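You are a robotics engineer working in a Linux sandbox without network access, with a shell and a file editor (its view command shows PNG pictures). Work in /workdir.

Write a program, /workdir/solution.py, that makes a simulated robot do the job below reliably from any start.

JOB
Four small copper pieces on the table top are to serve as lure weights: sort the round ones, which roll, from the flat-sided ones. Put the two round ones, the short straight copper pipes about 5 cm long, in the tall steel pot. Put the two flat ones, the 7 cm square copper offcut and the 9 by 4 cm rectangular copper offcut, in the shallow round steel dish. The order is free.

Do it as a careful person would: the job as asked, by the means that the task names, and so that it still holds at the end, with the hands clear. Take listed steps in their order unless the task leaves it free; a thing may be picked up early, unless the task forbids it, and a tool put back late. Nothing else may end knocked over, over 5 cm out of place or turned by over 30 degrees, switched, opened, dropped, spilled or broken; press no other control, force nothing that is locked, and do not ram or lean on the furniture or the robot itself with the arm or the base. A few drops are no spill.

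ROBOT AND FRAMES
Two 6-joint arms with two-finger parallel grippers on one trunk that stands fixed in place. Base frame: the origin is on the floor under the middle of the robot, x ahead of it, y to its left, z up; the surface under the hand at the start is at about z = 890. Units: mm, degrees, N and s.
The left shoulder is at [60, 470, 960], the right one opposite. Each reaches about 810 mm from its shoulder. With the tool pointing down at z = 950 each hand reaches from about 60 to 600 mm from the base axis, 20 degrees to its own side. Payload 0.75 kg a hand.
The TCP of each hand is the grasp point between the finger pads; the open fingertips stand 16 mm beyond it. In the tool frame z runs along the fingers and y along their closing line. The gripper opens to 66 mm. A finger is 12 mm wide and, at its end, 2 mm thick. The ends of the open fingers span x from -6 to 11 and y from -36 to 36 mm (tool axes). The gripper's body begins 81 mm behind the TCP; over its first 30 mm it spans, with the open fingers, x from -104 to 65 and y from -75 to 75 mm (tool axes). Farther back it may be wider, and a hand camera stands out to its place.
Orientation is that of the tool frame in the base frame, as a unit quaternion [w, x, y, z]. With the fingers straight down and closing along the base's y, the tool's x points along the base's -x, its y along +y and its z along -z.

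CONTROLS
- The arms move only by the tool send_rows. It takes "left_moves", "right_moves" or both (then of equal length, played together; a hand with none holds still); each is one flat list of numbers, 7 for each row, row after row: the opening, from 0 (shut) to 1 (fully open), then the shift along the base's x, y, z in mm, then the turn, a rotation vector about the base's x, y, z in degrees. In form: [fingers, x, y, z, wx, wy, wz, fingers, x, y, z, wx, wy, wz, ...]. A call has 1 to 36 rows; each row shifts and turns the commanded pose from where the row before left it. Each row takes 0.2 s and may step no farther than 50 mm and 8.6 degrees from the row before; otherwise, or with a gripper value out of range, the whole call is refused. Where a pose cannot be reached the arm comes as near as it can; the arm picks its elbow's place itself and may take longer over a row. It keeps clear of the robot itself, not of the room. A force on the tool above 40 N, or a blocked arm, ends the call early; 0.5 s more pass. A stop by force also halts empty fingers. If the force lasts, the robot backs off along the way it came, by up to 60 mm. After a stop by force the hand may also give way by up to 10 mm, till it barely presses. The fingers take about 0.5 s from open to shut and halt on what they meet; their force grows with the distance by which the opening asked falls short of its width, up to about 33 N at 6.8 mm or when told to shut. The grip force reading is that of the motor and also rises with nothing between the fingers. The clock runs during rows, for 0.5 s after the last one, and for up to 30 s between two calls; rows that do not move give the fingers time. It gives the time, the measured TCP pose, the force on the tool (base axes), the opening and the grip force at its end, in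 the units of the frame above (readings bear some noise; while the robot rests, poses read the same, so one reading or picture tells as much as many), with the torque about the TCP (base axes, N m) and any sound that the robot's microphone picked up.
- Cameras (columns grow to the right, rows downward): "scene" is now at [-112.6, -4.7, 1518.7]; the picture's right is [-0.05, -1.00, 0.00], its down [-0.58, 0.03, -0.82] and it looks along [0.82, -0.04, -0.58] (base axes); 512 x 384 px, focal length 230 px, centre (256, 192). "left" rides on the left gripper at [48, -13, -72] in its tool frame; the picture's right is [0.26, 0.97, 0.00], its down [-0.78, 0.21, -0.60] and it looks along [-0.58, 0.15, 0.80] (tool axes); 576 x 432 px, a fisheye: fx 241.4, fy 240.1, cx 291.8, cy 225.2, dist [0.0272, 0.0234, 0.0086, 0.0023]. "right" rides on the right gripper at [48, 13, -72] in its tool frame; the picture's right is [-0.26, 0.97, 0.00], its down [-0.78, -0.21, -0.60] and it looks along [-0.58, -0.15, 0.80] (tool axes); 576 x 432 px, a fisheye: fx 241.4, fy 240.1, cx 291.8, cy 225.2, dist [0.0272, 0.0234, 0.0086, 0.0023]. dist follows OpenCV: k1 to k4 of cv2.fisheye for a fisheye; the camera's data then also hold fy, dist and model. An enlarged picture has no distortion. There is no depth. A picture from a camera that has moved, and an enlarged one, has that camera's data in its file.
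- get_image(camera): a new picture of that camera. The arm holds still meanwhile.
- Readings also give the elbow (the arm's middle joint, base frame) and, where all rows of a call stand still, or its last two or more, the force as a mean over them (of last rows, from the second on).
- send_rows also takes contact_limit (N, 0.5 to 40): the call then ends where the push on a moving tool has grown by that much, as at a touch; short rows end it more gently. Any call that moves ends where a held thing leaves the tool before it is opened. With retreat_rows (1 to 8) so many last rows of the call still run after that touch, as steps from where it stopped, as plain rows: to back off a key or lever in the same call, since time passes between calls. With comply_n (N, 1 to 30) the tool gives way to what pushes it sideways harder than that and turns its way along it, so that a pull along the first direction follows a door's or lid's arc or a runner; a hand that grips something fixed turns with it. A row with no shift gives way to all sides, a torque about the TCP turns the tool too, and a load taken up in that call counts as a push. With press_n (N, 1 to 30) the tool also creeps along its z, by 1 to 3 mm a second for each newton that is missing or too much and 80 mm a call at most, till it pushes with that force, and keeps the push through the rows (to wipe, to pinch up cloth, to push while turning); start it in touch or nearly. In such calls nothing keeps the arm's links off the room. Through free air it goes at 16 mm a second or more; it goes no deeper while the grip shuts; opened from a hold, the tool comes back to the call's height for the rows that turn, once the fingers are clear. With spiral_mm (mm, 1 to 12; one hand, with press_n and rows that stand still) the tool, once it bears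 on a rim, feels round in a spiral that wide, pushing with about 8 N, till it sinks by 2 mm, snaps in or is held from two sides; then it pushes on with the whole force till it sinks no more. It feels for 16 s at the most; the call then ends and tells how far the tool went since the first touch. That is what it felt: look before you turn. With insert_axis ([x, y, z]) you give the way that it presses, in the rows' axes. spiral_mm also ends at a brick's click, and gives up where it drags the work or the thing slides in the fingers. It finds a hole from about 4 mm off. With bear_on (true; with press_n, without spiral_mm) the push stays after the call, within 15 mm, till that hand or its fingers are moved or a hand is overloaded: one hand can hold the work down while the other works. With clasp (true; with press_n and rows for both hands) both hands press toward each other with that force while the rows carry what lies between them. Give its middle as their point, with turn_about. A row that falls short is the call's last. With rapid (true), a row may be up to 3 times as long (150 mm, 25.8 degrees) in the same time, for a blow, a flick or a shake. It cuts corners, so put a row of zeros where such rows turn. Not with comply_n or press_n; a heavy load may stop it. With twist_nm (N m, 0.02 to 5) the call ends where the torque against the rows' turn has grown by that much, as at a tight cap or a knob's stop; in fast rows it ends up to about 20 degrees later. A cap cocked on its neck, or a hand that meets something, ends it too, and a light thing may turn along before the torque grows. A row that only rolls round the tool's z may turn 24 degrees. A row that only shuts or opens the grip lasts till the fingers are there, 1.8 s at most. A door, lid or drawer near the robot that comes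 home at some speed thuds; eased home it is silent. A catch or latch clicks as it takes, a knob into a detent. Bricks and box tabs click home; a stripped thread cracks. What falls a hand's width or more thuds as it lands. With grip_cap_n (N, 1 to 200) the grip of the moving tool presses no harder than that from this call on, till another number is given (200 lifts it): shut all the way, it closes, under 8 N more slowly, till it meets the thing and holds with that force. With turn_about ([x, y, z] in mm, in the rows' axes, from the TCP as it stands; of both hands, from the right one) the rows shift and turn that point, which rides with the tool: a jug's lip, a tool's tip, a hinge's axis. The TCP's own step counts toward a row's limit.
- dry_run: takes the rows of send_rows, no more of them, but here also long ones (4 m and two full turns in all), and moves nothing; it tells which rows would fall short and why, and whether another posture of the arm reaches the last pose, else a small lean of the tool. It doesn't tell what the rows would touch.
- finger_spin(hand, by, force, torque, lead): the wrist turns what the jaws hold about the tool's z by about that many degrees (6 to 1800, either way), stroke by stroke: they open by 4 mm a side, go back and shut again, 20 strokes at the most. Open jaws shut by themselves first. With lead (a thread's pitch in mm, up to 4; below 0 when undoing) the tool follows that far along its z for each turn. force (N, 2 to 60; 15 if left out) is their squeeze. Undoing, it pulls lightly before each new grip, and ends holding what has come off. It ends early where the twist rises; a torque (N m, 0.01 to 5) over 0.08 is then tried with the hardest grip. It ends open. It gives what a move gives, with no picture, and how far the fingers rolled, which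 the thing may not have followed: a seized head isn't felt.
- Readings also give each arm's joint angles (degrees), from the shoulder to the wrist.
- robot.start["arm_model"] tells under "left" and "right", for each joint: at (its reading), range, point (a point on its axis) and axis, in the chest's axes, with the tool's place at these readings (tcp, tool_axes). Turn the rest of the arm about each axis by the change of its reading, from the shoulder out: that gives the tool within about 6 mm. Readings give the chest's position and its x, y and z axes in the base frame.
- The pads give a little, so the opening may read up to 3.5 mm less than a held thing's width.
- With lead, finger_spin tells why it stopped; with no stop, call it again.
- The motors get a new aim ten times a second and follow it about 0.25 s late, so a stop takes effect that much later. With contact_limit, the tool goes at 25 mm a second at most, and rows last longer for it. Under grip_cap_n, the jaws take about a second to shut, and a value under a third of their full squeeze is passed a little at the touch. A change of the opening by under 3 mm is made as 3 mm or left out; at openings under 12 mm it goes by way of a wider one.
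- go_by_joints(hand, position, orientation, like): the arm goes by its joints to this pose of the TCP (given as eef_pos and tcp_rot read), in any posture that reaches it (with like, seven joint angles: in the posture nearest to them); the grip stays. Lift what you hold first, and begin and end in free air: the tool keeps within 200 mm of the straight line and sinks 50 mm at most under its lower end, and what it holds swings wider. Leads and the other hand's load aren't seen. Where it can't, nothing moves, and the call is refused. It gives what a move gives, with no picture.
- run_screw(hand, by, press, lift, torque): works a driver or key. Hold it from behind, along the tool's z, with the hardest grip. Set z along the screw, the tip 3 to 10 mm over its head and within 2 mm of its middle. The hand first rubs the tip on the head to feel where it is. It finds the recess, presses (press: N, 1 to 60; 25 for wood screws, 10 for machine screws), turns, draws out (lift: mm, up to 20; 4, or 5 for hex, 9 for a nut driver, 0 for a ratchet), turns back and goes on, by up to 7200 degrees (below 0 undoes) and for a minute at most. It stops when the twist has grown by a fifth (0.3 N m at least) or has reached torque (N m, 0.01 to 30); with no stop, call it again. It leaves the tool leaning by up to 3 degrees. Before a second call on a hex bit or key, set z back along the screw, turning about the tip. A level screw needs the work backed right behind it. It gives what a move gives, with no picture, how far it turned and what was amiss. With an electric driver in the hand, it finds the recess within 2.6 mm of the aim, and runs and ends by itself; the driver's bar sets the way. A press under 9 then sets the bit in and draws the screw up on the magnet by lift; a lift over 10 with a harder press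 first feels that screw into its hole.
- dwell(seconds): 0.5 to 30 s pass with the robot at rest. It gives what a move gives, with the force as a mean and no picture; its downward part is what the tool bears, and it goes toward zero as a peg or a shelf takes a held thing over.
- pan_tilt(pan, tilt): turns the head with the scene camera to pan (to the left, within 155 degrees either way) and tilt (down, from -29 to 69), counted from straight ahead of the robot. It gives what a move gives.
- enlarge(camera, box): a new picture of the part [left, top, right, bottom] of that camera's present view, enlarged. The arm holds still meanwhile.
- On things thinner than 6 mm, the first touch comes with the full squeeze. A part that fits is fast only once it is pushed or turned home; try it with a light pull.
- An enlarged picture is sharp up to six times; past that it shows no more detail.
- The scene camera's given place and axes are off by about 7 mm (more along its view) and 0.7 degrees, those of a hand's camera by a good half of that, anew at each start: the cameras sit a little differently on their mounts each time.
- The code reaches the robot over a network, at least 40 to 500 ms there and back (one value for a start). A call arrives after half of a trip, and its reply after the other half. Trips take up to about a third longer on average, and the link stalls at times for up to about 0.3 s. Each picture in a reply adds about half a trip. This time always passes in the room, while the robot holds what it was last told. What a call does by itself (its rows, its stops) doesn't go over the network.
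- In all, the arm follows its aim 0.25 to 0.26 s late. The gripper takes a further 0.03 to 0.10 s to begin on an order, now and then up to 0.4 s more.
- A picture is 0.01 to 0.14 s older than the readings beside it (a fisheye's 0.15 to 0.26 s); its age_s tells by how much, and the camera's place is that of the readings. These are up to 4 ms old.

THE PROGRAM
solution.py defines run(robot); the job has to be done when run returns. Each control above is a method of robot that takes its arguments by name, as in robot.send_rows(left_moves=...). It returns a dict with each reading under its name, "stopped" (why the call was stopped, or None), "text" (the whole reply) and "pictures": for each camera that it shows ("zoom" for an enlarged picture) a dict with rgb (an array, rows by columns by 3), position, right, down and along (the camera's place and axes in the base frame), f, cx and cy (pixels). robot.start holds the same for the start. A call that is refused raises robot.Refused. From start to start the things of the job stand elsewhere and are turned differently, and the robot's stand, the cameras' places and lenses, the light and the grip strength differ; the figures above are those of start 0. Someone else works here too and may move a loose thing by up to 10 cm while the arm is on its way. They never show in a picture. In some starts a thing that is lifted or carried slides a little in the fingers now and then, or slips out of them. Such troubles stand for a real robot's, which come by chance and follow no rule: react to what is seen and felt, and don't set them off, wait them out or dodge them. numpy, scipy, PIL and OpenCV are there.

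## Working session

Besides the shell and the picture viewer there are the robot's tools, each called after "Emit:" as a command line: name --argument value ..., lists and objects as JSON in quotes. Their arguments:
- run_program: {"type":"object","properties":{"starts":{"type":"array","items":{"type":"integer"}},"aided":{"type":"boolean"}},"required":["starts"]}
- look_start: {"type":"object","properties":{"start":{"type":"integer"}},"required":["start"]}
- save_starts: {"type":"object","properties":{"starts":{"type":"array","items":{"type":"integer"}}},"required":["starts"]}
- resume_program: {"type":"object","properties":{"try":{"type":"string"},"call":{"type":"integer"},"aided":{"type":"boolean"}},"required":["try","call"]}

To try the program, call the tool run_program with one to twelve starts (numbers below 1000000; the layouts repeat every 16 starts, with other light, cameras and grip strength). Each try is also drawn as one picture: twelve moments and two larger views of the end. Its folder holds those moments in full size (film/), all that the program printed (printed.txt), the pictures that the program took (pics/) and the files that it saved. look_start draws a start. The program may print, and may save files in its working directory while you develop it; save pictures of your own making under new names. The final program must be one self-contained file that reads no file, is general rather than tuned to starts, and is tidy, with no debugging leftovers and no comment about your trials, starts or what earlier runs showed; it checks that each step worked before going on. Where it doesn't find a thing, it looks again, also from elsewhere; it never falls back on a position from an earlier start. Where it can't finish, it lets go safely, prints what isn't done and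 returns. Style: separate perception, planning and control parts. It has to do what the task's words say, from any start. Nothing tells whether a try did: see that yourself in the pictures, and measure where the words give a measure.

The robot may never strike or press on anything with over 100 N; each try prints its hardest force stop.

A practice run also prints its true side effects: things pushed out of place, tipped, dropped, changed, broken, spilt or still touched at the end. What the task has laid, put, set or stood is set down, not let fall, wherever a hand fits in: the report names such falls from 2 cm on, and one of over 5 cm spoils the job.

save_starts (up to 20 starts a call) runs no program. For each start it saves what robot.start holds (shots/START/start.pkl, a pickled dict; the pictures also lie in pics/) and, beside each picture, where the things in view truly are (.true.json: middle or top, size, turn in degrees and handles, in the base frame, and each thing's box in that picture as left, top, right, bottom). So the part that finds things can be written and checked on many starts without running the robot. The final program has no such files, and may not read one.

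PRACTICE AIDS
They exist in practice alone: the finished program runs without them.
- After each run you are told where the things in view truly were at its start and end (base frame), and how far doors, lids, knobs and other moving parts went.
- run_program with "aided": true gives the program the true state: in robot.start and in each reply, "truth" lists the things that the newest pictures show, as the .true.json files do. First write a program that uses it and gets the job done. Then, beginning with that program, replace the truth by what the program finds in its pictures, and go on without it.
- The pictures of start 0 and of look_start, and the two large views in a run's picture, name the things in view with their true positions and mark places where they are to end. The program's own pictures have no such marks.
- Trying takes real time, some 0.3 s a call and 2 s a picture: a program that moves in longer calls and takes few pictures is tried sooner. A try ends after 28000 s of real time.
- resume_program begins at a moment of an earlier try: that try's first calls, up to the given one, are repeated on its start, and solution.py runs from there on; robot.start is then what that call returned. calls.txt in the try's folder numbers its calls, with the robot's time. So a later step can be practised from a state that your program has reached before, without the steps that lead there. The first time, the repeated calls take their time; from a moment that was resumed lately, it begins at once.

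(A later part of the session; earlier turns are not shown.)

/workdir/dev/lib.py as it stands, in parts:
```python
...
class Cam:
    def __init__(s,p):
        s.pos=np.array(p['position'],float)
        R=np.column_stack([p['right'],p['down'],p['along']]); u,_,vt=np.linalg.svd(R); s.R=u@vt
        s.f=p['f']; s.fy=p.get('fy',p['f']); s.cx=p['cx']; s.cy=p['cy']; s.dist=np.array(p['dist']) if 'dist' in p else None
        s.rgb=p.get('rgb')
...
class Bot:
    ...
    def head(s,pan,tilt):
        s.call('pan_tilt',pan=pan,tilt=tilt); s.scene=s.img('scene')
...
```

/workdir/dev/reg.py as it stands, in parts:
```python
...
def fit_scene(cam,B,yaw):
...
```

View /workdir/dev/a.png

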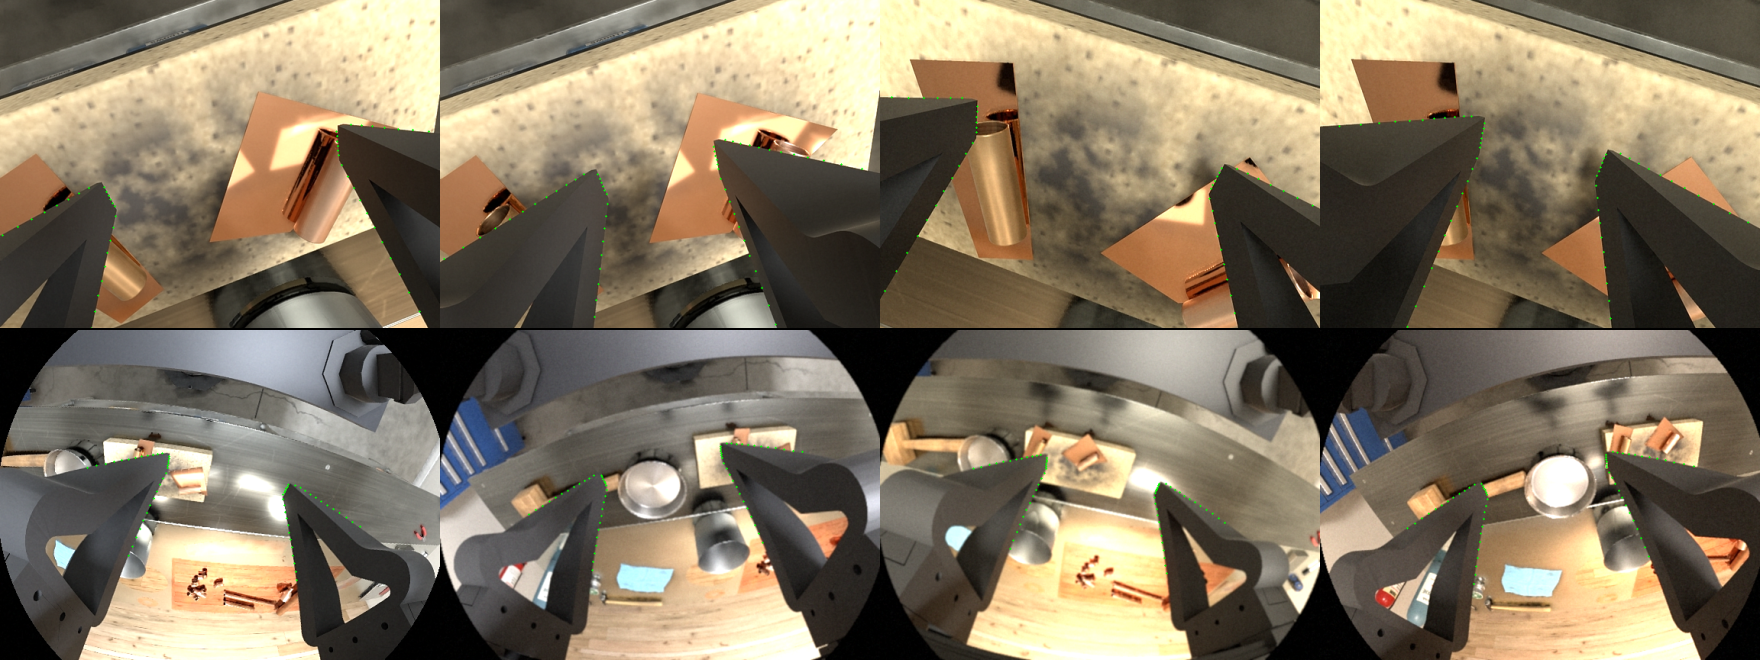

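```bash
mkdir -p /workdir/src; cd /workdir/src; cat > a_geometry.py <<'EOF'
import copy
import itertools
from dataclasses import dataclass, field

import cv2
import numpy as np
from scipy.optimize import least_squares
from scipy.spatial.transform import Rotation

# ----------------------------------------------------------------------------
# Sizes of the things and of the hand (mm, degrees)
# ----------------------------------------------------------------------------
TABLE_Z = 890.0
BRICK_SIZE = np.array([229.0, 114.0, 32.0])
BRICK_Z = TABLE_Z + BRICK_SIZE[2]
PIPE_RADIUS, PIPE_LENGTH = 7.5, 45.5
SHEET_THICKNESS = 1.0
SHEET_SIZES = {"square offcut": (70.0, 70.0), "rectangular offcut": (90.0, 40.0)}

FULL_GAP = 66.0
TIP = np.array([4.0, 0.0, 16.0])  # middle between the fingertips, tool frame
TIP_HALF_WIDTH = 5.0
X, Y, Z = np.eye(3)


class Trouble(Exception):
    """A step could not be done or did not work."""


# ----------------------------------------------------------------------------
# Geometry
# ----------------------------------------------------------------------------
def unit(v):
    v = np.asarray(v, float)
    return v / np.linalg.norm(v, axis=-1, keepdims=True)


def level(v):
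    return np.asarray(v, float) * [1, 1, 0]


def turn(vector):
    return Rotation.from_rotvec(np.asarray(vector, float), degrees=True).as_matrix()


def turn_of(matrix):
    return Rotation.from_matrix(matrix).as_rotvec(degrees=True)


def heading(yaw):
    a = np.radians(yaw)
    return np.stack([np.cos(a), np.sin(a), np.zeros_like(a)], -1)


def yaw_of(v):
    return np.degrees(np.arctan2(v[1], v[0]))


def wrap(angle, period=360.0):
    return (angle + period / 2) % period - period / 2


def tool_axes(pointing, closing):
    z = unit(pointing)
    y = unit(closing - z * (closing @ z))
    return np.column_stack([np.cross(y, z), y, z])


def leaning(direction, lean):
    """Downward direction that leans by some degrees toward a level direction."""
    a = np.radians(lean)
    return unit(level(direction)) * np.sin(a) - Z * np.cos(a)


def span(low, high, step):
    return np.linspace(low, high, int(round((high - low) / step)) + 1)


def lattice(*axes):
    return np.stack(np.meshgrid(*axes, indexing="ij"), -1).reshape(-1, len(axes))


@dataclass
class Pose:
    p: np.ndarray
    R: np.ndarray

    @staticmethod
    def placing(local, point, R):
        """The pose with axes R that has its point `local` at `point`."""
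        return Pose(point - R @ local, R)

    def __matmul__(self, other):
        return Pose(self.at(other.p), self.R @ other.R)

    def at(self, local):
        return np.asarray(local) @ self.R.T + self.p

    def local(self, point):
        return (np.asarray(point) - self.p) @ self.R

    def inverse(self):
        return Pose(-self.p @ self.R, self.R.T)

    def shifted(self, shift):
        return Pose(self.p + shift, self.R)

    def twisted(self, twist, pivot=None):
        """Shifted by twist[:3] and turned by twist[3:] about the pivot."""
        pivot = self.p if pivot is None else pivot
        R = turn(twist[3:])
        return Pose(pivot + R @ (self.p - pivot) + twist[:3], R @ self.R)

    def twist_to(self, other):
        return np.r_[other.p - self.p, turn_of(other.R @ self.R.T)]


class View:
    """A picture with the camera that took it."""

    def __init__(self, picture):
        axes = np.column_stack([picture["right"], picture["down"], picture["along"]])
        self.pose = Pose(np.array(picture["position"], float), Rotation.from_matrix(axes).as_matrix())
        self.focal = np.array([picture["f"], picture.get("fy", picture["f"])])
        self.centre = np.array([picture["cx"], picture["cy"]])
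        self.fisheye = picture.get("dist")
        self.rgb = np.asarray(picture["rgb"], np.float32)
        self.size = np.array(self.rgb.shape[1::-1])

    def placed(self, pose):
        view = copy.copy(self)
        view.pose = pose
        return view

    def project(self, points):
        c = self.pose.local(points)
        if self.fisheye is None:
            return c[..., :2] / np.maximum(c[..., 2:], 1e-6) * self.focal + self.centre - 0.5
        r = np.hypot(c[..., 0], c[..., 1]) + 1e-9
        angle = np.arctan2(r, c[..., 2])
        bent = angle * np.polyval([*self.fisheye[::-1], 1], angle ** 2)
        return c[..., :2] * (bent / r)[..., None] * self.focal + self.centre

    def normals(self, points, tangents, outward):
        """Pixels of points on an outline, and its normals there toward the side of `outward`."""
        uv = self.project(points)
        along = self.project(points + 0.1 * tangents) - uv
        normal = unit(along[..., ::-1] * [1, -1] + 1e-12)
        side = np.sum((self.project(points + 0.1 * outward) - uv) * normal, -1, keepdims=True)
        return uv, normal * np.where(side < 0, -1, 1)

    def shows(self, uv, margin=3):
        return np.all((uv > margin) & (uv < self.size - 1 - margin), -1)


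def sample(image, uv):
    """Values of an image at pixel positions of any array shape."""
    flat = np.asarray(uv, np.float32).reshape(-1, 2)
    padded = np.pad(flat, ((0, -len(flat) % 1024), (0, 0))).reshape(-1, 1024, 2)
    values = cv2.remap(image, padded, None, cv2.INTER_LINEAR, borderMode=cv2.BORDER_REPLICATE)
    return values.reshape(-1, *image.shape[2:])[:len(flat)].reshape(uv.shape[:-1] + image.shape[2:])


def blur(image, sigma):
    return cv2.GaussianBlur(image, (0, 0), sigma)


EOF
cat > c_handeye.py <<'EOF'
# ----------------------------------------------------------------------------
# Perception: where a hand camera and its fingers truly are
# ----------------------------------------------------------------------------
def finger_outline(gap):
    """Points, tangents and outward directions of the finger edges that a hand camera sees."""
    points, tangents, outward = [], [], []
    for side in (1, -1):
        back = np.array([TIP[0] + TIP_HALF_WIDTH, side * (gap / 2 + 2.2), TIP[2]])
        inner = np.array([TIP[0] - TIP_HALF_WIDTH, side * gap / 2, TIP[2]])
        for start, tangent, lengths, out in (
                (back, [0.21, side * 0.41, -1], span(2, 40, 3), [1, side, 0]),
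                (inner, [-0.35, side * 0.10, -1], span(2, 44, 3), [-1, -side, 0]),
                (inner, X, span(1.5, 8.5, 1), [0, -side, 1])):
            points += [start + length * np.array(tangent) for length in lengths]
            tangents += [tangent] * len(lengths)
            outward += [out] * len(lengths)
    return np.array(points), np.array(tangents, float), np.array(outward, float)


def locate_mount(views, mount, gap):
    """The camera's pose in the tool frame, from the open fingers in some of its pictures."""
    points, tangents, outward = finger_outline(gap)
    greys = [blur(np.log(view.rgb.mean(-1) + 10), 0.8) for view in views]
    camera = views[0].placed(mount)
    _, normal = camera.normals(points, tangents, outward)

    def contrast(uv, reach):
        steps = [sample(g, uv + reach * normal) - sample(g, uv - reach * normal) for g in greys]
        return np.mean(np.clip(steps, -0.2, 0.5), 0)

    shifts = lattice(*[span(-15, 15, 1.25)] * 3)
    shift = shifts[contrast(camera.project(points - shifts[:, None]), 2.5).mean(-1).argmax()]
    for reach in (4, 2):
        trials = camera.project(points - shift) + span(-reach, reach, 0.25)[:, None, None] * normal
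        strength = contrast(trials, 1.0)
        found = trials[strength.argmax(0), np.arange(len(points))]
        weight = np.clip(strength.max(0) / 0.3, 0, 1)
        fit = least_squares(lambda s: np.sum((camera.project(points - s) - found) * normal, -1) * weight,
                            shift, loss="cauchy", f_scale=0.5)
        shift = fit.x
    agreeing = (np.abs(fit.fun) < weight) & (weight > 0.3)
    if min(half.mean() for half in np.split(agreeing, 2)) < 0.5:
        return None
    return mount.shifted(shift)


def brick_grid(brick, step, margin):
    half = BRICK_SIZE[:2] / 2 + margin
    u, v = np.meshgrid(np.arange(-half[0], half[0], step), np.arange(-half[1], half[1], step))
    return brick.at(np.stack([u, v, 0 * u], -1))


def texture(view, grid, fine, coarse):
    """The grain of the brick as seen on a grid, free of light and contrast."""
    green = np.log(sample(view.rgb[..., 1].copy(), view.project(grid)) + 10)
    grain = blur(green, fine) - blur(green, coarse)
    return grain / np.sqrt(blur(grain ** 2, 1.5 * coarse) + 0.008 ** 2)


def peak(scores):
    """Sub-pixel place and height of the best score, or None if it lies on the border."""
    i, j = np.unravel_index(scores.argmax(), scores.shape)
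    if not (0 < i < scores.shape[0] - 1 and 0 < j < scores.shape[1] - 1):
        return None
    offset = [0.5 * (a - c) / (a - 2 * b + c - 1e-9) for a, b, c in (scores[i - 1:i + 2, j], scores[i, j - 1:j + 2])]
    return np.add((i, j), offset), scores[i, j]


def align_roughly(view, reference, brick):
    """The camera pose that lays the whole brick over its picture from the head."""
    step, margin, search = 2.0, 10, 70
    wanted = texture(reference, brick_grid(brick, step, margin), 1, 6)
    grid = brick_grid(brick, step, margin + search)
    best = (-1, view.pose)
    for spin, rise in itertools.product(span(-9, 9, 3), (-12, 0, 12)):
        pose = view.pose.twisted(np.r_[0, 0, rise, 0, 0, spin], brick.p)
        found = peak(cv2.matchTemplate(texture(view.placed(pose), grid, 1, 6), wanted, cv2.TM_CCOEFF_NORMED))
        if found and found[1] > best[0]:
            row, column = found[0] * step - search
            best = (found[1], pose.shifted(-brick.R @ [column, row, 0]))
    return best[1]


def match_patches(view, reference, brick, covered, step, half, search):
    """Points of the brick's bare top, the pixels that show them, and how well they match."""
    grid = brick_grid(brick, step, search * step)
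    scale = (1.0, 4.0) if step < 1 else (0.9, 3.5)
    wanted, seen = texture(reference, grid, *scale), texture(view, grid, *scale)
    hidden, inside = covered(grid), view.shows(view.project(grid))
    edge = search + half + 2
    matches = []
    for i in np.linspace(edge, grid.shape[0] - edge - 1, 9).astype(int):
        for j in np.linspace(edge, grid.shape[1] - edge - 1, 19).astype(int):
            patch = np.s_[i - half:i + half + 1, j - half:j + half + 1]
            if hidden[patch].mean() > (0.1 if step < 1 else 0.5) or not inside[patch].all():
                continue
            window = seen[i - half - search:i + half + search + 1, j - half - search:j + half + search + 1]
            found = peak(cv2.matchTemplate(window, wanted[patch], cv2.TM_CCOEFF_NORMED))
            if found and found[1] > 0.3:
                row, column = (found[0] - search) * step
                matches.append([*grid[i, j], *view.project(grid[i, j] + brick.R @ [column, row, 0]), found[1]])
    matches = np.reshape(matches, (-1, 6))
    return matches[:, :3], matches[:, 3:5], matches[:, 5]


def locate_camera(view, reference, brick, covered, rough):
    """A hand camera's true pose and the information matrix of its twist, from the brick's grain."""
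    pose = align_roughly(view, reference, brick) if rough else view.pose
    for step, half, search, slack in ((1.0, 18, 16, 3.0), (1.0, 14, 7, 1.5), (0.5, 20, 5, 0.7)):
        points, uv, weight = match_patches(view.placed(pose), reference, brick, covered, step, half, search)
        if len(points) < 10:
            return None

        def misfit(twist):
            error = view.placed(pose.twisted(twist)).project(points) - uv
            return np.r_[(error * weight[:, None]).ravel(), twist[:3] / 20, twist[3:] / 5]

        fit = least_squares(misfit, np.zeros(6), loss="cauchy", f_scale=4 * slack)
        fit = least_squares(misfit, fit.x, loss="cauchy", f_scale=slack)
        pose = pose.twisted(fit.x)
    agreeing = np.linalg.norm(view.placed(pose).project(points) - uv, axis=1) < 1.0
    if agreeing.sum() < max(10, 0.5 * len(points)):
        return None
    return pose, fit.jac.T @ fit.jac


EOF
cat > d_kinematics.py <<'EOF'
# ----------------------------------------------------------------------------
# Planning: the arm's kinematics, with the errors that the hand camera has shown
# ----------------------------------------------------------------------------
def spin(angle):
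    c, s = np.cos(np.radians(angle)), np.sin(np.radians(angle))
    return np.array([[c, -s, 0], [s, c, 0], [0, 0, 1]])


def pitch(angle):
    c, s = np.cos(np.radians(angle)), np.sin(np.radians(angle))
    return np.array([[c, 0, s], [0, 1, 0], [-s, 0, c]])


class Kinematics:
    """Joints: waist, shoulder, elbow, forearm roll, wrist bend, tool roll; both arms counted alike."""

    MOVING = [0, 1, 3, 4, 5, 6]
    LEAST_ELBOW_BEND, LEAST_WRIST_BEND, JOINT_MARGIN = 17.0, 15.0, 5.0
    # joint offsets, sag of the joints, shift and tilt of the stand, shift and turn of the tool
    PRIOR = np.r_[1, 1, 1, 2.5, 2.5, 3, [0.7] * 5, 12, 12, 4, 0.6, 0.6, 0.6, [1.0] * 3, [0.5] * 3]

    def __init__(self, start, side):
        model = start["arm_model"][side]
        points = np.array(model["point"])
        mirror = np.sign(model["axis"][0][2])
        self.signs = np.array([mirror, 1, 1, mirror, 1, mirror])
        self.shoulder = points[1] + start["chest position"]
        upper = points[3] - points[1]
        self.upper, self.fore = np.linalg.norm(upper), np.linalg.norm(points[5] - points[3])
        self.hand = np.linalg.norm(model["tcp"] - points[5])
        self.crook = np.degrees(np.arccos(upper[2] / self.upper)) - abs(model["at"][1])
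        outward = unit(level(points[5] - points[1]))
        self.crook = np.degrees(np.arctan2(upper @ outward, upper[2])) - model["at"][1]
        self.limits = np.array(model["range"])[self.MOVING] + [self.JOINT_MARGIN, -self.JOINT_MARGIN]
        self.limits[2, 0] = self.crook + self.LEAST_ELBOW_BEND
        self.limits[4, 0] = self.LEAST_WRIST_BEND
        self.errors = np.zeros(len(self.PRIOR))
        self.doubt = np.diag(self.PRIOR ** 2)
        self.last_seen = None

    def joints(self, reading):
        return np.array(reading)[self.MOVING] * self.signs

    def chain(self, q):
        """The tool's pose by the motors, a point on each joint's axis, and these axes."""
        waist = spin(q[0])
        elbow = self.shoulder + waist @ pitch(q[1] + self.crook)[:, 2] * self.upper
        fore = waist @ pitch(q[1] + q[2])
        wrist = elbow + fore[:, 2] * self.fore
        rolled = fore @ spin(q[3])
        R = rolled @ pitch(q[4]) @ spin(q[5])
        points = np.array([self.shoulder, self.shoulder, elbow, wrist, wrist, wrist])
        axes = np.array([Z, waist[:, 1], waist[:, 1], fore[:, 2], rolled[:, 1], R[:, 2]])
        return Pose(wrist + R[:, 2] * self.hand, R), points, axes

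    def motor_pose(self, q):
        return self.chain(q)[0]

    def motor_joints(self, pose):
        """Joint angles for a pose by the motors; the elbow is straight where it is out of reach."""
        arm = pose.p - pose.R[:, 2] * self.hand - self.shoulder
        cosine = (arm @ arm - self.upper ** 2 - self.fore ** 2) / (2 * self.upper * self.fore)
        bend = np.arccos(np.clip(cosine, -1, 1))
        shoulder = np.arctan2(np.hypot(arm[0], arm[1]), arm[2]) - np.arctan2(
            self.fore * np.sin(bend), self.upper + self.fore * np.cos(bend))
        q = [yaw_of(arm), np.degrees(shoulder) - self.crook, np.degrees(bend) + self.crook]
        W = (spin(q[0]) @ pitch(q[1] + q[2])).T @ pose.R
        wrist = [np.arctan2(W[1, 2], W[0, 2]), np.arccos(np.clip(W[2, 2], -1, 1)), np.arctan2(W[2, 1], -W[2, 0])]
        return np.r_[q, np.degrees(wrist)]

    def loads(self, q):
        """The torque of the arm's weight on each joint, as a share of its greatest."""
        pose, points, axes = self.chain(q)
        masses = (((points[1] + points[2]) / 2, 0.8, 1), ((points[2] + points[3]) / 2, 0.8, 2),
                  (pose.at([-8, 0, -110]), 0.9, 5))
        torque = np.zeros(6)
        for centre, mass, last in masses:
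            torque[:last + 1] += mass * np.sum(np.cross(centre - points, -Z) * axes, -1)[:last + 1]
        return torque / [1, 1000, 500, 80, 80, 80]

    def error_effects(self, q):
        """The twist of the tool for a unit of each error."""
        pose, points, axes = self.chain(q)

        def hinges(hinge_axes, hinge_points):
            return np.hstack([np.radians(np.cross(hinge_axes, pose.p - hinge_points)), hinge_axes])

        def slides(slide_axes):
            return np.hstack([slide_axes, np.zeros((3, 3))])

        joints = hinges(axes, points)
        return np.vstack([joints, (joints * self.loads(q)[:, None])[1:], slides(np.eye(3)),
                          hinges(np.eye(3), np.array([400, 0, BRICK_Z])),
                          slides(pose.R.T), hinges(pose.R.T, pose.at(TIP))]).T

    def true_pose(self, q):
        return self.motor_pose(q).twisted(self.error_effects(q) @ self.errors)

    def solve(self, pose):
        """Joint angles that truly give this pose."""
        q = self.motor_joints(pose)
        for _ in range(4):
            twist = self.error_effects(q) @ self.errors
            q = self.motor_joints(Pose(pose.p - twist[:3], turn(-twist[3:]) @ pose.R))
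        return q

    def slack(self, q):
        """Degrees to the nearest joint limit; below zero the angles cannot be used."""
        return min((q - self.limits[:, 0]).min(), (self.limits[:, 1] - q).min())

    def learn(self, q, seen, noise):
        """Takes in a true tool pose seen at these angles; False if it is past belief."""
        doubt = self.doubt.copy()
        if self.last_seen is not None:
            moved = min(np.abs(q - self.last_seen).max() / 30, 1)
            doubt[:6, :6] += np.diag([0.05, 0.08, 0.08, 0.15, 0.15, 0.15]) ** 2 * (0.1 + moved)
        effects = self.error_effects(q)
        surprise = self.motor_pose(q).twist_to(seen) - effects @ self.errors
        spread = effects @ doubt @ effects.T + noise + np.diag([0.3] * 3 + [0.1] * 3) ** 2
        self.chi = surprise @ np.linalg.solve(spread, surprise)
        if self.chi > 150:
            return False
        gain = doubt @ effects.T @ np.linalg.inv(spread)
        self.errors = self.errors + gain @ surprise
        self.doubt = doubt - gain @ effects @ doubt
        self.last_seen = q
        return True


EOF
cat > f_arm.py <<'EOF'
# ----------------------------------------------------------------------------
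# Control: one arm
# ----------------------------------------------------------------------------
class Link:
    """The robot, with its newest readings."""

    def __init__(self, robot):
        self.robot = robot
        self.readings = dict(robot.start)

    def call(self, name, **arguments):
        try:
            reply = getattr(self.robot, name)(**arguments)
        except self.robot.Refused as refusal:
            raise Trouble(f"{name} was refused: {refusal}") from refusal
        self.readings.update(reply)
        return reply

    def picture(self, camera):
        return View(self.call("get_image", camera=camera)["pictures"][camera])

    def enlarged(self, camera, box):
        return View(self.call("enlarge", camera=camera, box=[float(v) for v in box])["pictures"]["zoom"])


def eased(length, speed):
    """Shares of a way, one for each row, that start and end softly."""
    count = max(1, int(np.ceil(length / (speed * 0.2))))
    weights = np.ones(count) if count < 2 else np.r_[0.5, np.ones(count - 1), 0.5, 0.2]
    return np.cumsum(weights) / weights.sum()


class Arm:
    """Moves the true tool along paths, leading each joint by what its friction holds back."""

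    def __init__(self, link, side):
        self.link, self.side = link, side
        start = link.robot.start
        self.kin = Kinematics(start, side)
        self.gap = FULL_GAP
        self.lead = np.zeros(6)
        self.first_view = View(start["pictures"][side])
        w, *xyz = start[f"{side}_tcp_rot"]
        tool = Pose(np.array(start[f"{side}_eef_pos"]), Rotation.from_quat([*xyz, w]).as_matrix())
        self.mount = tool.inverse() @ self.first_view.pose
        self.calibrated = False

    def reading(self, name):
        return self.link.readings[f"{self.side}_{name}"]

    @property
    def q(self):
        return self.kin.joints(self.reading("joint angles"))

    @property
    def pose(self):
        return self.kin.true_pose(self.q)

    @property
    def width(self):
        return self.reading("gripper_width")

    def view(self):
        return self.link.picture(self.side).placed(self.pose @ self.mount)

    def friction(self, q):
        """How far each joint trails its command while it moves slowly."""
        load = np.abs(self.kin.loads(q))
        return np.array([0.15, 0.55 + 0.75 * load[1], 0.25 + 0.25 * load[2], 0.25, 0.3, 0.25])

    def play(self, path, gaps=None, hold=1, free=True, **options):
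        """Runs through joint angles, one set a row; returns why the robot stopped, if it did."""
        gaps = list(gaps) if gaps is not None else [self.gap] * len(path)
        start = reached = self.q
        command = self.kin.motor_pose(start + self.lead)
        lead, way, rows = self.lead.copy(), np.zeros(6), []
        for q, gap in zip(path, gaps):
            moves = np.abs(q - reached) > 0.08
            way = np.where(moves, np.sign(q - reached), way)
            reached = np.where(moves, q, reached)
            lead = np.where(moves, way * self.friction(q), lead)
            goal = self.kin.motor_pose(q + lead)
            twist = command.twist_to(goal)
            parts = int(max(np.linalg.norm(twist[:3]) / 48, np.linalg.norm(twist[3:]) / 8.3)) + 1
            rows += [[gap / FULL_GAP, *(twist / parts)]] * parts
            command = goal
        self.gap = gaps[-1]
        rows += [[self.gap / FULL_GAP, 0, 0, 0, 0, 0, 0]] * hold
        for first in range(0, len(rows), 36):
            moves = [float(value) for row in rows[first:first + 36] for value in row]
            stopped = self.link.call("send_rows", **{f"{self.side}_moves": moves}, **options)["stopped"]
            if stopped:
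                self.lead = np.zeros(6)
                return stopped
        self.lead = path[-1] + lead - self.q
        if free:
            friction = self.friction(self.q)
            sliding = np.abs(self.q - start) > 0.5
            self.lead = np.where(sliding & (way * (self.q - start) > 0), way * friction,
                                 np.clip(self.lead, -friction, friction))
        return None

    def line_path(self, start, goal, speed):
        twist = start.twist_to(goal)
        length = max(np.linalg.norm(twist[:3]), 4 * np.linalg.norm(twist[3:]))
        return [self.kin.solve(start.twisted(share * twist)) for share in eased(length, speed)]

    def line(self, goal, speed=100, **options):
        return self.play(self.line_path(self.pose, goal, speed), **options)

    def swing(self, goal, speed=150):
        start, end = self.q, self.kin.solve(goal)
        twist = self.pose.twist_to(goal)
        length = max(np.linalg.norm(twist[:3]), 4.5 * np.linalg.norm(twist[3:]), 4 * np.abs(end - start).max())
        return self.play([start + share * (end - start) for share in eased(length, speed)])

    def settle(self, goal, within=1.5, tries=5):
        for _ in range(tries):
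            miss = np.linalg.norm(self.pose.at(TIP) - goal.at(TIP))
            if miss < within:
                break
            q, end = self.q, self.kin.solve(goal)
            self.play([q + share * (end - q) for share in (0.5, 0.85, 1)])
        return np.linalg.norm(self.pose.at(TIP) - goal.at(TIP))

    def grip(self, gap, **options):
        self.gap = gap
        moves = [gap / FULL_GAP, 0, 0, 0, 0, 0, 0]
        return self.link.call("send_rows", **{f"{self.side}_moves": moves}, **options)["stopped"]


EOF
cat > ../dev/exp.py <<'EOF'
import glob, pickle, sys
for f in sorted(glob.glob('/workdir/src/[a-z]_*.py')): exec(compile(open(f).read(),f,'exec'))
np.set_printoptions(precision=1,suppress=True,linewidth=170)
DOWN=tool_axes(-Z,Y)
def truth(link):
    T={}
    for t in link.readings['truth']:
        if 'size' not in t or 'centre' not in t: continue
        n=t['name']
        if n=='copper offcut': n='sq' if t['size'][0]==70 else 'rect'
        if n=='short copper pipe': n='p45' if t['size'][2]==45 else 'p46'
        T[n]=t
    return T
class Rig:
    def __init__(s,robot):
        s.link=Link(robot); s.arms={h:Arm(s.link,h) for h in('left','right')}; s.fix=None
        s.link.call('pan_tilt',pan=0,tilt=48)
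        for h in s.arms: s.park(h)
        s.survey()
    def park(s,h):
        a=s.arms[h]; sg=1 if h=='left' else -1
        if a.pose.p[2]<1040: a.line(a.pose.shifted([0,0,1050-a.pose.p[2]]))
        a.swing(Pose(np.array([300,sg*400,1130.]),DOWN))
    def zoom(s,P,half=130):
        c=s.wide; u=c.project(P); w=max(half*c.focal[0]/np.linalg.norm(P-c.pose.p),512/12)
        return s.link.enlarged('scene',[u[0]-w,u[1]-w*.75,u[0]+w,u[1]+w*.75])
    def survey(s):
        s.wide=s.link.picture('scene'); s.T=truth(s.link)
        b=s.T['firebrick']; s.brick=Pose(np.array([*b['centre'][:2],922.]),spin(b['yaw']))
        z=s.zoom(s.brick.p)
        if s.fix is None:
            import reg
            c=reg.Cam(dict(position=z.pose.p,right=z.pose.R[:,0],down=z.pose.R[:,1],along=z.pose.R[:,2],f=z.focal[0],cx=z.centre[0]-.5,cy=z.centre[1]-.5,rgb=z.rgb))
            r=reg.fit_scene(c,s.brick.p,np.radians(b['yaw']))[0]; s.fix=Pose(r.pos,r.R)
        s.ref=z.placed(s.fix)
    def covered(s,G):
        m=np.zeros(G.shape[:-1],bool)
        for n in('sq','rect'):
            if n in s.T:
                t=s.T[n]; l=Pose(np.array(t['centre']),spin(t['yaw'])).local(G); m|=(np.abs(l[...,:2])<np.array(t['size'][:2])/2+3).all(-1)
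        return m
    def fixup(s,h,tag=''):
        a=s.arms[h]; v=a.view()
        if not a.calibrated:
            m=locate_mount([v,a.first_view],a.mount,a.width); print('mount',m.p-a.mount.p); a.mount=m; v=v.placed(a.pose@m)
        r=locate_camera(v,s.ref,s.brick,s.covered,not a.calibrated)
        if r is None: print('no fix',tag); return
        a.calibrated=True
        tool=r[0]@a.mount.inverse(); A=np.eye(6); A[:3,3:]=np.radians(np.cross(np.eye(3),tool.p-r[0].p)).T
        noise=A@np.linalg.inv(r[1])@A.T; before=a.pose
        ok=a.kin.learn(a.q,tool,noise)
        print('fix',tag,'surprise',tool.at(TIP)-before.at(TIP),before.twist_to(tool)[3:],'sd',np.sqrt(np.diag(noise))[:3],'chi %.0f'%a.kin.chi,'left',tool.at(TIP)-a.pose.at(TIP))
        return tool
    def say(s,h,tag,goal=None):
        a=s.arms[h]; print(tag,'tip',a.pose.at(TIP),*(['miss',a.pose.at(TIP)-goal.at(TIP)] if goal else []),'F',a.reading('contact_force'),'w',a.width,a.reading('grasp_force'),'q',a.q.round())
    def calibrate(s,h):
        a=s.arms[h]; out=unit(level(s.brick.p-a.kin.shoulder))
        for lean,az,up in((15,0,110),(30,35,70),(10,-35,70)):
            d=spin(az)@out; R=tool_axes(leaning(d,lean),np.cross(Z,d)); p=s.brick.p+Z*up-out*20
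            while a.kin.slack(a.kin.solve(Pose(p,R)))<2 and np.linalg.norm(p-s.brick.p)<250: p=p-out*5
            g=Pose(p,R); a.swing(g); s.say(h,'cal',g); s.fixup(h)
EOF
cd ..; cat > solution.py <<'EOF'
import sys; sys.path.insert(0,'/workdir/dev')
from exp import *
def run(robot):
    r=Rig(robot); h='left'; a=r.arms[h]; r.calibrate(h)
    for name in ('p45','p46'):
        t=r.T[name]; c=np.array(t['centre']); c[2]=930.5; ax=heading(t['yaw']+90.)
        best=None
        for sg in(1,-1):
            R=tool_axes(-Z,sg*np.cross(Z,ax)); g=Pose.placing(TIP,c-Z*6,R); q=a.kin.solve(g)
            if best is None or abs(q[5])<best[0]: best=(abs(q[5]),g)
        g=best[1]; pre=g.shifted(Z*30)
        a.swing(g.shifted(Z*70)); a.gap=40; a.line(pre); r.say(h,'pre',pre); r.fixup(h)
        for i in range(3): a.settle(pre,tries=1); r.say(h,'settle',pre)
        a.line(g,speed=40); r.say(h,'down',g); r.fixup(h)
        for i in range(2): a.settle(g,tries=1); r.say(h,'settle',g)
        a.grip(0); r.say(h,'shut',g); a.line(g.shifted(Z*110)); r.say(h,'up'); a.view()
        pot=np.array(r.T['steel quench pot']['centre']); out=unit(level(pot-a.kin.shoulder))
        g=Pose.placing(TIP,level(pot)+Z*1030,tool_axes(leaning(out,15),-np.cross(Z,out)))
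        if name=='p46': g=Pose.placing(TIP,level(pot)+Z*1030,tool_axes(leaning(out,15),np.cross(Z,out)))
        a.swing(g); a.settle(g); r.say(h,'pot',g); a.view()
        if name=='p46': a.line(g.shifted(-Z*50))
        a.grip(30); print(r.link.readings['text'][-200:]); a.line(g); a.gap=66
    r.park(h); r.survey()
EOF
```

```text
(no output)
```

Emit:
run_program --starts '[5]' --aided true

```text
start 5: the program ran to its end; ended at 88 s after 58 calls; force stops 0; side effects: none; picture: runs/007_start5/film.png
truly, at the start (base frame, mm): short copper pipe middle [340.0, 95.0, 930.0], turned -121.0 degrees; steel quench pot middle [514.0, 76.0, 948.0], turned -87.0 degrees; short copper pipe middle [327.0, -8.0, 930.0], turned -76.0 degrees; copper offcut middle [332.0, -17.0, 922.0], turned 14.0 degrees; dish top [366.0, -180.0, 904.0], turned -90.0 degrees; copper offcut middle [337.0, 85.0, 922.0], turned -121.0 degrees; firebrick middle [326.0, 40.0, 906.0], turned -90.0 degrees; steel parts dish middle [366.0, -180.0, 911.0], turned -90.0 degrees
truly, at the end (base frame, mm): short copper pipe middle [506.0, 79.0, 902.0], turned 51.0 degrees; steel quench pot middle [513.0, 77.0, 948.0], turned -89.0 degrees; short copper pipe middle [512.0, 74.0, 917.0], turned -132.0 degrees; copper offcut middle [332.0, -17.0, 922.0], turned 14.0 degrees; dish top [366.0, -180.0, 904.0], turned -90.0 degrees; copper offcut middle [337.0, 85.0, 922.0], turned -121.0 degrees; wooden mallet middle [346.0, -400.0, 920.0], turned -86.0 degrees; steel parts dish middle [366.0, -180.0, 911.0], turned -90.0 degrees; first bend of the curved copper strip middle [603.0, 372.0, 890.0], turned to 0.0 degrees (shut 0.0, open 70.0); second bend of the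 curved copper strip middle [604.0, 327.0, 890.0], turned to 0.0 degrees (shut 0.0, open 70.0); third bend of the curved copper strip middle [608.0, 281.0, 890.0], turned to 0.0 degrees (shut 0.0, open 70.0); firebrick middle [326.0, 40.0, 906.0], turned -90.0 degrees
truly, parts that move: first bend of the curved copper strip turns from 0 (shut) to 70 (open) degrees: 0 at the start, 0 to 0 on the way, 0 at the end; second bend of the curved copper strip turns from 0 (shut) to 70 (open) degrees: 0 at the start, 0 to 0 on the way, 0 at the end; third bend of the curved copper strip turns from 0 (shut) to 70 (open) degrees: 0 at the start, 0 to 0 on the way, 0 at the end; fifth bend of the curved copper strip turns from 0 (shut) to 70 (open) degrees: 0 at the start, 0 to 0 on the way, 0 at the end; fourth bend of the curved copper strip turns from 0 (shut) to 70 (open) degrees: 0 at the start, 0 to 0 on the way, 0 at the end; sixth bend of the curved copper strip turns from 0 (shut) to 70 (open) degrees: 0 at the start, 0 to 0 on the way, 0 at the end
.9] miss [0.  2.1 0.4] F [1.5, -1.1, 5.7] w 40.0 0.0 q [-52.  25.  78.  -0.  78. -24.]
fix  surprise [-0.2 -0.1 -0.7] [-0.1  0.3 -0. ] sd [0.2 0.2 0.3] chi 1 left [-0.  -0.  -0.3]
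settle tip [340.1  95.3 924.7] miss [0.1 0.3 0.2] F [-8.1, 10.3, -2.1] w 40.0 0.0 q [-52.  25.  77.  -0.  79. -23.]
settle tip [340.1  95.3 924.7] miss [0.1 0.3 0.2] F [-8.1, 10.3, -2.1] w 40.0 0.0 q [-52.  25.  77.  -0.  79. -23.]
shut tip [340.2  95.2 924.9] miss [0.2 0.2 0.4] F [-10.8, 14.0, -0.3] w 14.5 29.3 q [-52.  25.  77.  -0.  80. -23.]
up tip [ 341.4   93.2 1033.3] F [-13.2, 17.1, -9.5] w 14.5 29.2 q [-52.  25.  57.  -0. 100. -23.]
pot tip [ 507.8   77.8 1015.4] miss [ -6.2   1.8 -14.6] F [15.1, -11.4, 1.6] w 14.5 29.2 q [-40.  50.  17.  -1. 101. 175.]
left joints allow a turn about the tool's z of: [0.0, -350.0]
chest position: [0.2, -0.1, 960.2]
chest axes: [[1.0, 0.0, 0.0], [0.0, 1.0, 0.0], [0.0, 0.0, 1.0]]
head pan, tilt: [0.0, 48.0]
heard: thud
pre tip [ 417.1   24.4 1014.9] miss [90.1 32.4 60.4] F [13.2, -14.2, 5.7] w 40.5 0.0 q [-48.  48.  20.  -7. 106. 176.]
fix  surprise [0.2 0.3 1.2] [-0.2 -0.2 -0.2] sd [1.  1.1 1. ] chi 1 left [-0.1 -0.1  0.3]
settle tip [ 414.1   21.9 1013. ] miss [87.1 29.9 58.5] F [13.6, -14.7, 5.8] w 40.5 0.1 q [-49.  48.  21.  -6. 105. 157.]
settle tip [326.5  -8.5 956.5] miss [-0.5 -0.5  2. ] F [7.0, -12.6, 2.3] w 40.5 0.1 q [-60.  48.  31.  -1. 104. -76.]
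settle tip [327.4  -7.2 947.4] miss [ 0.4  0.8 -7.1] F [18.8, -29.8, 5.0] w 40.5 0.0 q [-60.  46.  38.  -1. 100. -76.]
down tip [326.   -6.9 925.4] miss [-1.   1.1  0.9] F [14.2, -22.7, 2.4] w 40.5 0.0 q [-60.  43.  46.  -0.  92. -76.]
fix  surprise [-0.4 -0.3 -0.8] [-0.  -0.1 -0.1] sd [0.2 0.2 0.3] chi 1 left [-0. -0. -0.]
settle tip [326.2  -8.1 924.3] miss [-0.8 -0.1 -0.2] F [-15.4, 23.4, -5.4] w 40.5 0.0 q [-60.  44.  44.  -0.  94. -76.]
settle tip [326.2  -8.1 924.3] miss [-0.8 -0.1 -0.2] F [-15.4, 23.4, -5.4] w 40.5 0.0 q [-60.  44.  44.  -0.  94. -76.]
shut tip [327.2  -7.9 924.8] miss [0.2 0.1 0.3] F [-10.0, 15.2, 0.1] w 14.5 29.3 q [-60.  44.  44.  -0.  94. -76.]
up tip [ 319.     6.7 1041.2] F [-0.3, 1.2, -2.0] w 14.5 29.2 q [-60.  49.  12.  -0. 119. -76.]
pot tip [ 506.1   82.3 1004.4] miss [ -7.9   6.3 -25.6] F [10.3, -9.5, -1.4] w 14.5 29.4 q [-40.  52.  15.  -0. 101.  -2.]
, 1262.1]
left joints allow a turn about the tool's z of: [170.0, -170.0]
chest position: [0.2, -0.1, 960.2]
chest axes: [[1.0, 0.0, 0.0], [0.0, 1.0, 0.0], [0.0, 0.0, 1.0]]
head pan, tilt: [0.0, 48.0]
```

```bash
cd /workdir; head -14 runs/007_start5/printed.txt; cat runs/007_start5/calls.txt | tr '\n' ';' | cut -c1-1500
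```

```text
cal tip [ 317.1   55.3 1007.7] miss [ 1.4 -1.5 -7.8] F [-7.2, 14.7, -5.7] w 66.0 0.0 q [-58.  16.  77.  -0.  73.   1.]
mount [-6.3  2.6  5.5]
fix  surprise [-3.4 -6.1  0.1] [-0.7 -1.6 -1.9] sd [1.2 0.6 0.5] chi 1 left [-0.2 -0.  -0.1]
cal tip [317.1  56.  976.9] miss [-2.5  0.8  0.8] F [8.2, -16.0, 1.7] w 66.0 0.1 q [-66.  11.  93.  25.  57. -55.]
fix  surprise [-0.8  0.2 -0.1] [ 0.2 -0.1 -0.2] sd [0.4 0.3 0.2] chi 0 left [-0.  0. -0.]
cal tip [314.9  58.3 974.4] miss [-0.7  0.2 -1.2] F [-11.8, 13.9, -5.3] w 66.0 0.1 q [-54.  22.  74.  -8.  80.  38.]
fix  surprise [ 0.9 -0.2  0.2] [-0.1 -0.   0.1] sd [0.6 0.3 0.5] chi 0 left [ 0.1 -0.   0. ]
pre tip [337.9  96.5 953.8] miss [-2.1  1.5 -0.7] F [1.4, -3.3, 6.1] w 40.0 0.2 q [-52.  24.  74.  -1.  84. -23.]
fix  surprise [ 1.   0.5 -0.1] [-0.2  0.2  0.1] sd [0.5 0.3 0.4] chi 1 left [ 0.2  0.1 -0.1]
settle tip [341.5  95.  954.1] miss [ 1.5 -0.  -0.4] F [-11.2, 14.6, -5.2] w 40.0 0.0 q [-52.  24.  73.  -0.  85. -24.]
settle tip [340.8  95.4 954.6] miss [0.8 0.4 0.1] F [13.3, -17.0, 1.8] w 40.0 0.0 q [-52.  24.  73.  -1.  84. -23.]
settle tip [340.8  95.4 954.6] miss [0.8 0.4 0.1] F [13.3, -17.0, 1.8] w 40.0 0.0 q [-52.  24.  73.  -1.  84. -23.]
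down tip [340.   97.1 924.9] miss [0.  2.1 0.4] F [1.5, -1.1, 5.7] w 40.0 0.0 q [-52.  25.  78.  -0.  78. -24.]
fix  surprise [-0.2 -0.1 -0.7] [-0.1  0.3 -0. ] sd [0.2 0.2 0.3] chi 1 left [-0.  -0.  -0.3]
1 1.1 s pan_tilt;2 4.3 s send_rows;3 7.5 s send_rows;4 7.5 s get_image;5 7.6 s enlarge;6 11.4 s send_rows;7 11.5 s get_image;8 14.8 s send_rows;9 14.8 s get_image;10 18.7 s send_rows;11 18.8 s get_image;12 22.1 s send_rows;13 23.9 s send_rows;14 23.9 s get_image;15 25.4 s send_rows;16 26.8 s send_rows;17 28.7 s send_rows;18 28.8 s get_image;19 30.3 s send_rows;20 31.3 s send_rows;21 33.7 s send_rows;22 33.7 s get_image;23 38.2 s send_rows;24 40.2 s send_rows;25 41.1 s send_rows;26 42.1 s send_rows;27 43.0 s send_rows;28 43.8 s send_rows;29 43.9 s get_image;30 47.0 s send_rows;31 47.7 s send_rows;32 50.1 s send_rows;33 50.8 s send_rows;34 54.2 s send_rows;35 55.4 s send_rows;36 55.4 s get_image;37 56.8 s send_rows;38 63.4 s send_rows;39 64.7 s send_rows;40 66.5 s send_rows;41 66.5 s get_image;42 68.1 s send_rows;43 69.2 s send_rows;44 71.6 s send_rows;45 71.7 s get_image;46 72.4 s send_rows;47 75.0 s send_rows;48 76.3 s send_rows;49 77.1 s send_rows;50 78.5 s send_rows;51 80.0 s send_rows;52 80.1 s get_image;53 81.7 s send_rows;54 82.6 s send_rows;55 84.2 s send_rows;56 88.0 s send_rows;57 88.0 s get_image;58 88.1 s enlarge;
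```

View /workdir/runs/007_start5/film.png

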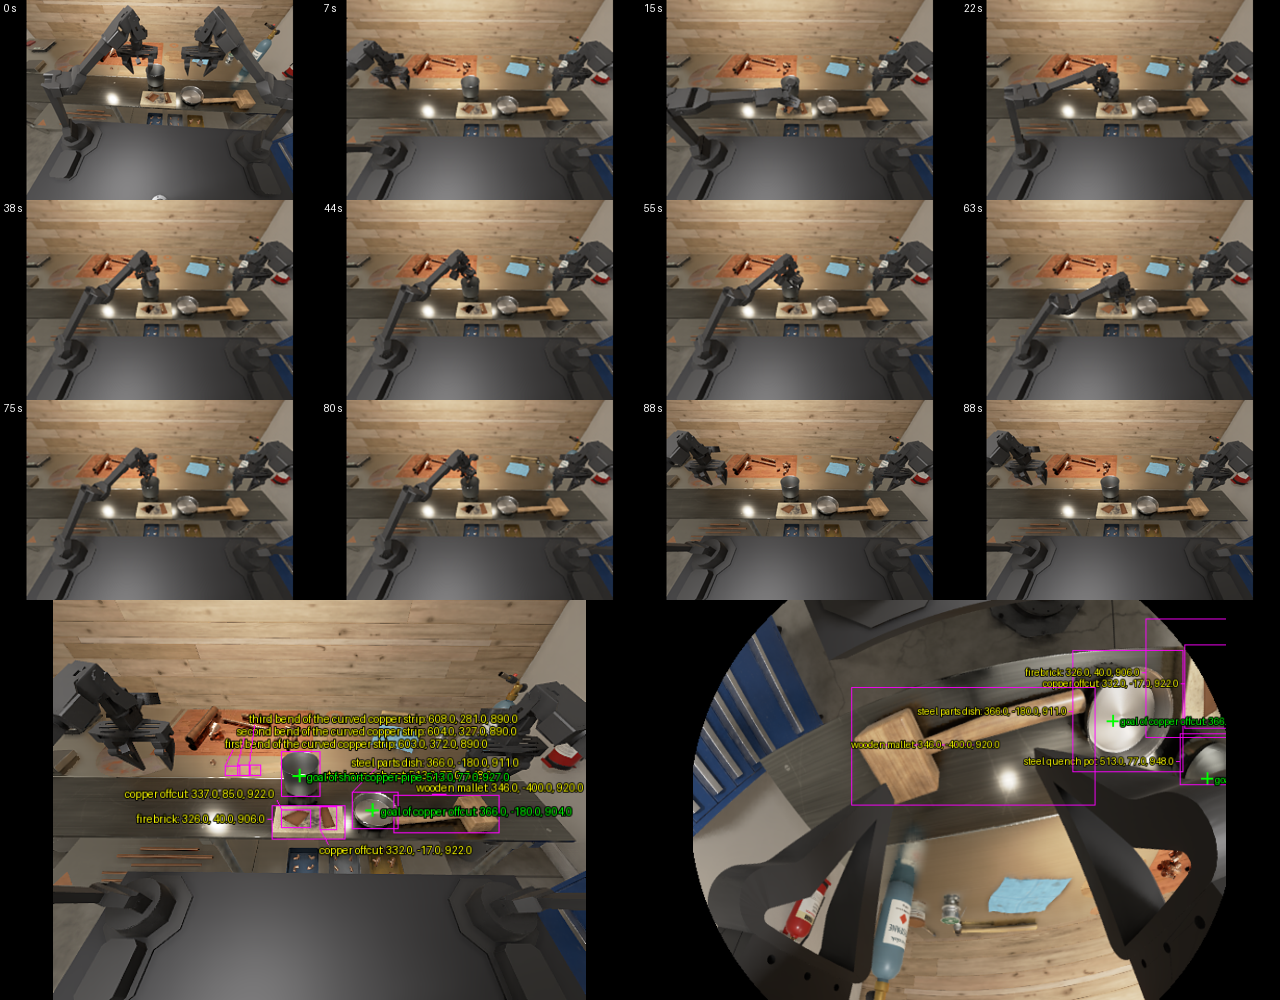

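```bash
cd /workdir; cat >> dev/exp.py <<'EOF'
def resumed(robot,n):
    st=pickle.load(open(f'/workdir/shots/{n%16}/start.pkl','rb'))
    if 'arm_model' not in robot.start or not robot.start.get('pictures',{}).get('left'):
        r=robot.dwell(seconds=.5); s=dict(r); s['arm_model']=st['arm_model']
        s['pictures']={h:robot.get_image(camera=h)['pictures'][h] for h in('left','right')}
        robot.start=s
def corners(t):
    a,b=np.array(t['size'][:2])/2
    return Pose(np.array([*t['centre'][:2],922.5]),spin(t['yaw'])).at([[a,b,0],[-a,b,0],[-a,-b,0],[a,-b,0]])
def best_flip(a,point,local,z,y):
    c=[Pose.placing(local,point,tool_axes(z,s*y)) for s in(1,-1)]
    return min(c,key=lambda g:abs(a.kin.solve(g)[5]))
def drag(r,h,name,goal,press=12,lean=0,gap=0):
    a=r.arms[h]; t=r.T[name]; c=np.array([*t['centre'][:2],923.]); out=unit(level(c-a.kin.shoulder)); p=c+X*6
    g=best_flip(a,p,TIP,leaning(out,lean),np.cross(Z,out))
    print('slack',a.kin.slack(a.kin.solve(g.shifted(Z*40))))
    a.swing(g.shifted(Z*40)); r.fixup(h); a.gap=gap; a.line(g.shifted(Z*8)); a.settle(g.shifted(Z*8))
    g2=g.shifted(-Z*press); a.line(g2,speed=25,free=False); r.say(h,'pressed',g); r.zoom(c,60)
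    d=level(goal-c); g3=g2.shifted(d)
    a.play(a.line_path(g2,g3,25),free=False); r.say(h,'dragged',g.shifted(d)); r.zoom(c,60); print(truth(r.link).get(name),goal)
    cur=a.pose; a.play(a.line_path(cur.shifted(-Z*press),cur.shifted(Z*40),50)); r.say(h,'up')
    a.gap=66; r.park(h); r.survey(); print(r.T[name])
def scoop(r,name,th=30,az=0):
    h='right'; a=r.arms[h]; t=r.T[name]; C=corners(t); c=C.mean(0); d=heading(az+0.); edge=r.brick.p[0]-57
    l=Pose(c,spin(t['yaw'])).R.T@d; reach=min(t['size'][0]/2/max(abs(l[0]),1e-6),t['size'][1]/2/max(abs(l[1]),1e-6))
    near=c-d*reach; s=min((edge-near[0])/d[0]-4,20); L=((C-near)@d).max()
    tip=near+d*s; tip[2]=922-s*np.tan(np.radians(th-6))-4
    z=leaning(d,90-th); cands=[]
    for sg in(1,-1):
        R=tool_axes(z,sg*Z); cands.append(Pose.placing(TIP-sg*Y*33,tip,R))
    g=min(cands,key=lambda g:abs(a.kin.solve(g)[5])); print('s',s,'L',L,'q',a.kin.solve(g))
    pre=g.shifted(-d*(s+15))
    a.swing(pre.shifted(Z*60)); r.fixup(h); a.line(pre,speed=50); r.fixup(h); a.settle(pre); r.say(h,'pre',pre)
    a.line(g,speed=30); r.fixup(h); a.settle(g); r.say(h,'in',g); r.zoom(c,70)
    up=max(L*np.sin(np.radians(th))-24,0); g2=g.shifted(Z*up-d*6)
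    path=a.line_path(g,g2,1e-9+max(up,6)/1.2); a.play(path,gaps=np.linspace(60,0,len(path))); a.grip(0); r.say(h,'shut',g2); r.zoom(c,70); a.view(); print(truth(r.link).get(name))
    a.line(g2.shifted(Z*50),speed=60); r.say(h,'lift'); r.zoom(c,70); a.view(); T=truth(r.link).get(name); print(T)
    print('in hand',a.pose.local(np.array(T['centre'])))
    depth=s/np.cos(np.radians(th)); sg=np.sign(g.R[2,1])
    side=np.cross(Z,d); xs=np.sign(g.R[:,0]@side)
    held=np.stack([TIP[0]+xs*((C-near)@side),0*C[:,0],16-depth+(C-near)@d],-1); print('guess',held.mean(0))
    return held,sg
def lay(r,name,held,sg,th=65,az=30):
    h='right'; a=r.arms[h]; dish=np.array([*r.T['steel parts dish']['centre'][:2],894.]); d=heading(az+0.)
    R=tool_axes(leaning(d,90-th),sg*Z); far=held[:,2].max(); mid=held.mean(0)
    foot=np.array([mid[0],0,far]); g=Pose.placing(foot,dish+d*(far-mid[2])+Z*2,R); print('q',a.kin.solve(g))
    a.line(a.pose.shifted(Z*30)); a.swing(g.shifted(Z*70)); a.settle(g.shifted(Z*70),3); r.zoom(dish,90); a.view()
    a.line(g,speed=50); r.say(h,'down',g); r.zoom(dish,90); a.view(); print(truth(r.link).get(name))
    length=far-held[:,2].min()
    low=TIP-sg*Y*20; end=Pose.placing(low,g.at(foot)-d*(far-16+22)+Z*8,R)
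    path=a.line_path(g,end,25); a.play(path,gaps=np.minimum(np.linspace(6,70,len(path)),40)); r.say(h,'laid',end); r.zoom(dish,90); a.view(); print(truth(r.link).get(name))
    a.line(end.shifted(-R[:,2]*70),speed=50); r.zoom(dish,90); print(truth(r.link).get(name)); a.gap=66; r.park(h); r.survey()
EOF
cat > solution.py <<'EOF'
import sys; sys.path.insert(0,'/workdir/dev')
from exp import *
def run(robot):
    resumed(robot,5)
    r=Rig(robot); r.calibrate('right')
    edge=r.brick.p[0]-57
    drag(r,'right','rect',np.array([edge+12,r.T['rect']['centre'][1],923]))
    held,sg=scoop(r,'rect'); lay(r,'rect',held,sg)
    drag(r,'right','sq',np.array([edge+10,r.T['sq']['centre'][1]-30,923]),lean=20)
    held,sg=scoop(r,'sq'); lay(r,'sq',held,sg)
EOF
```

```text
(no output)
```

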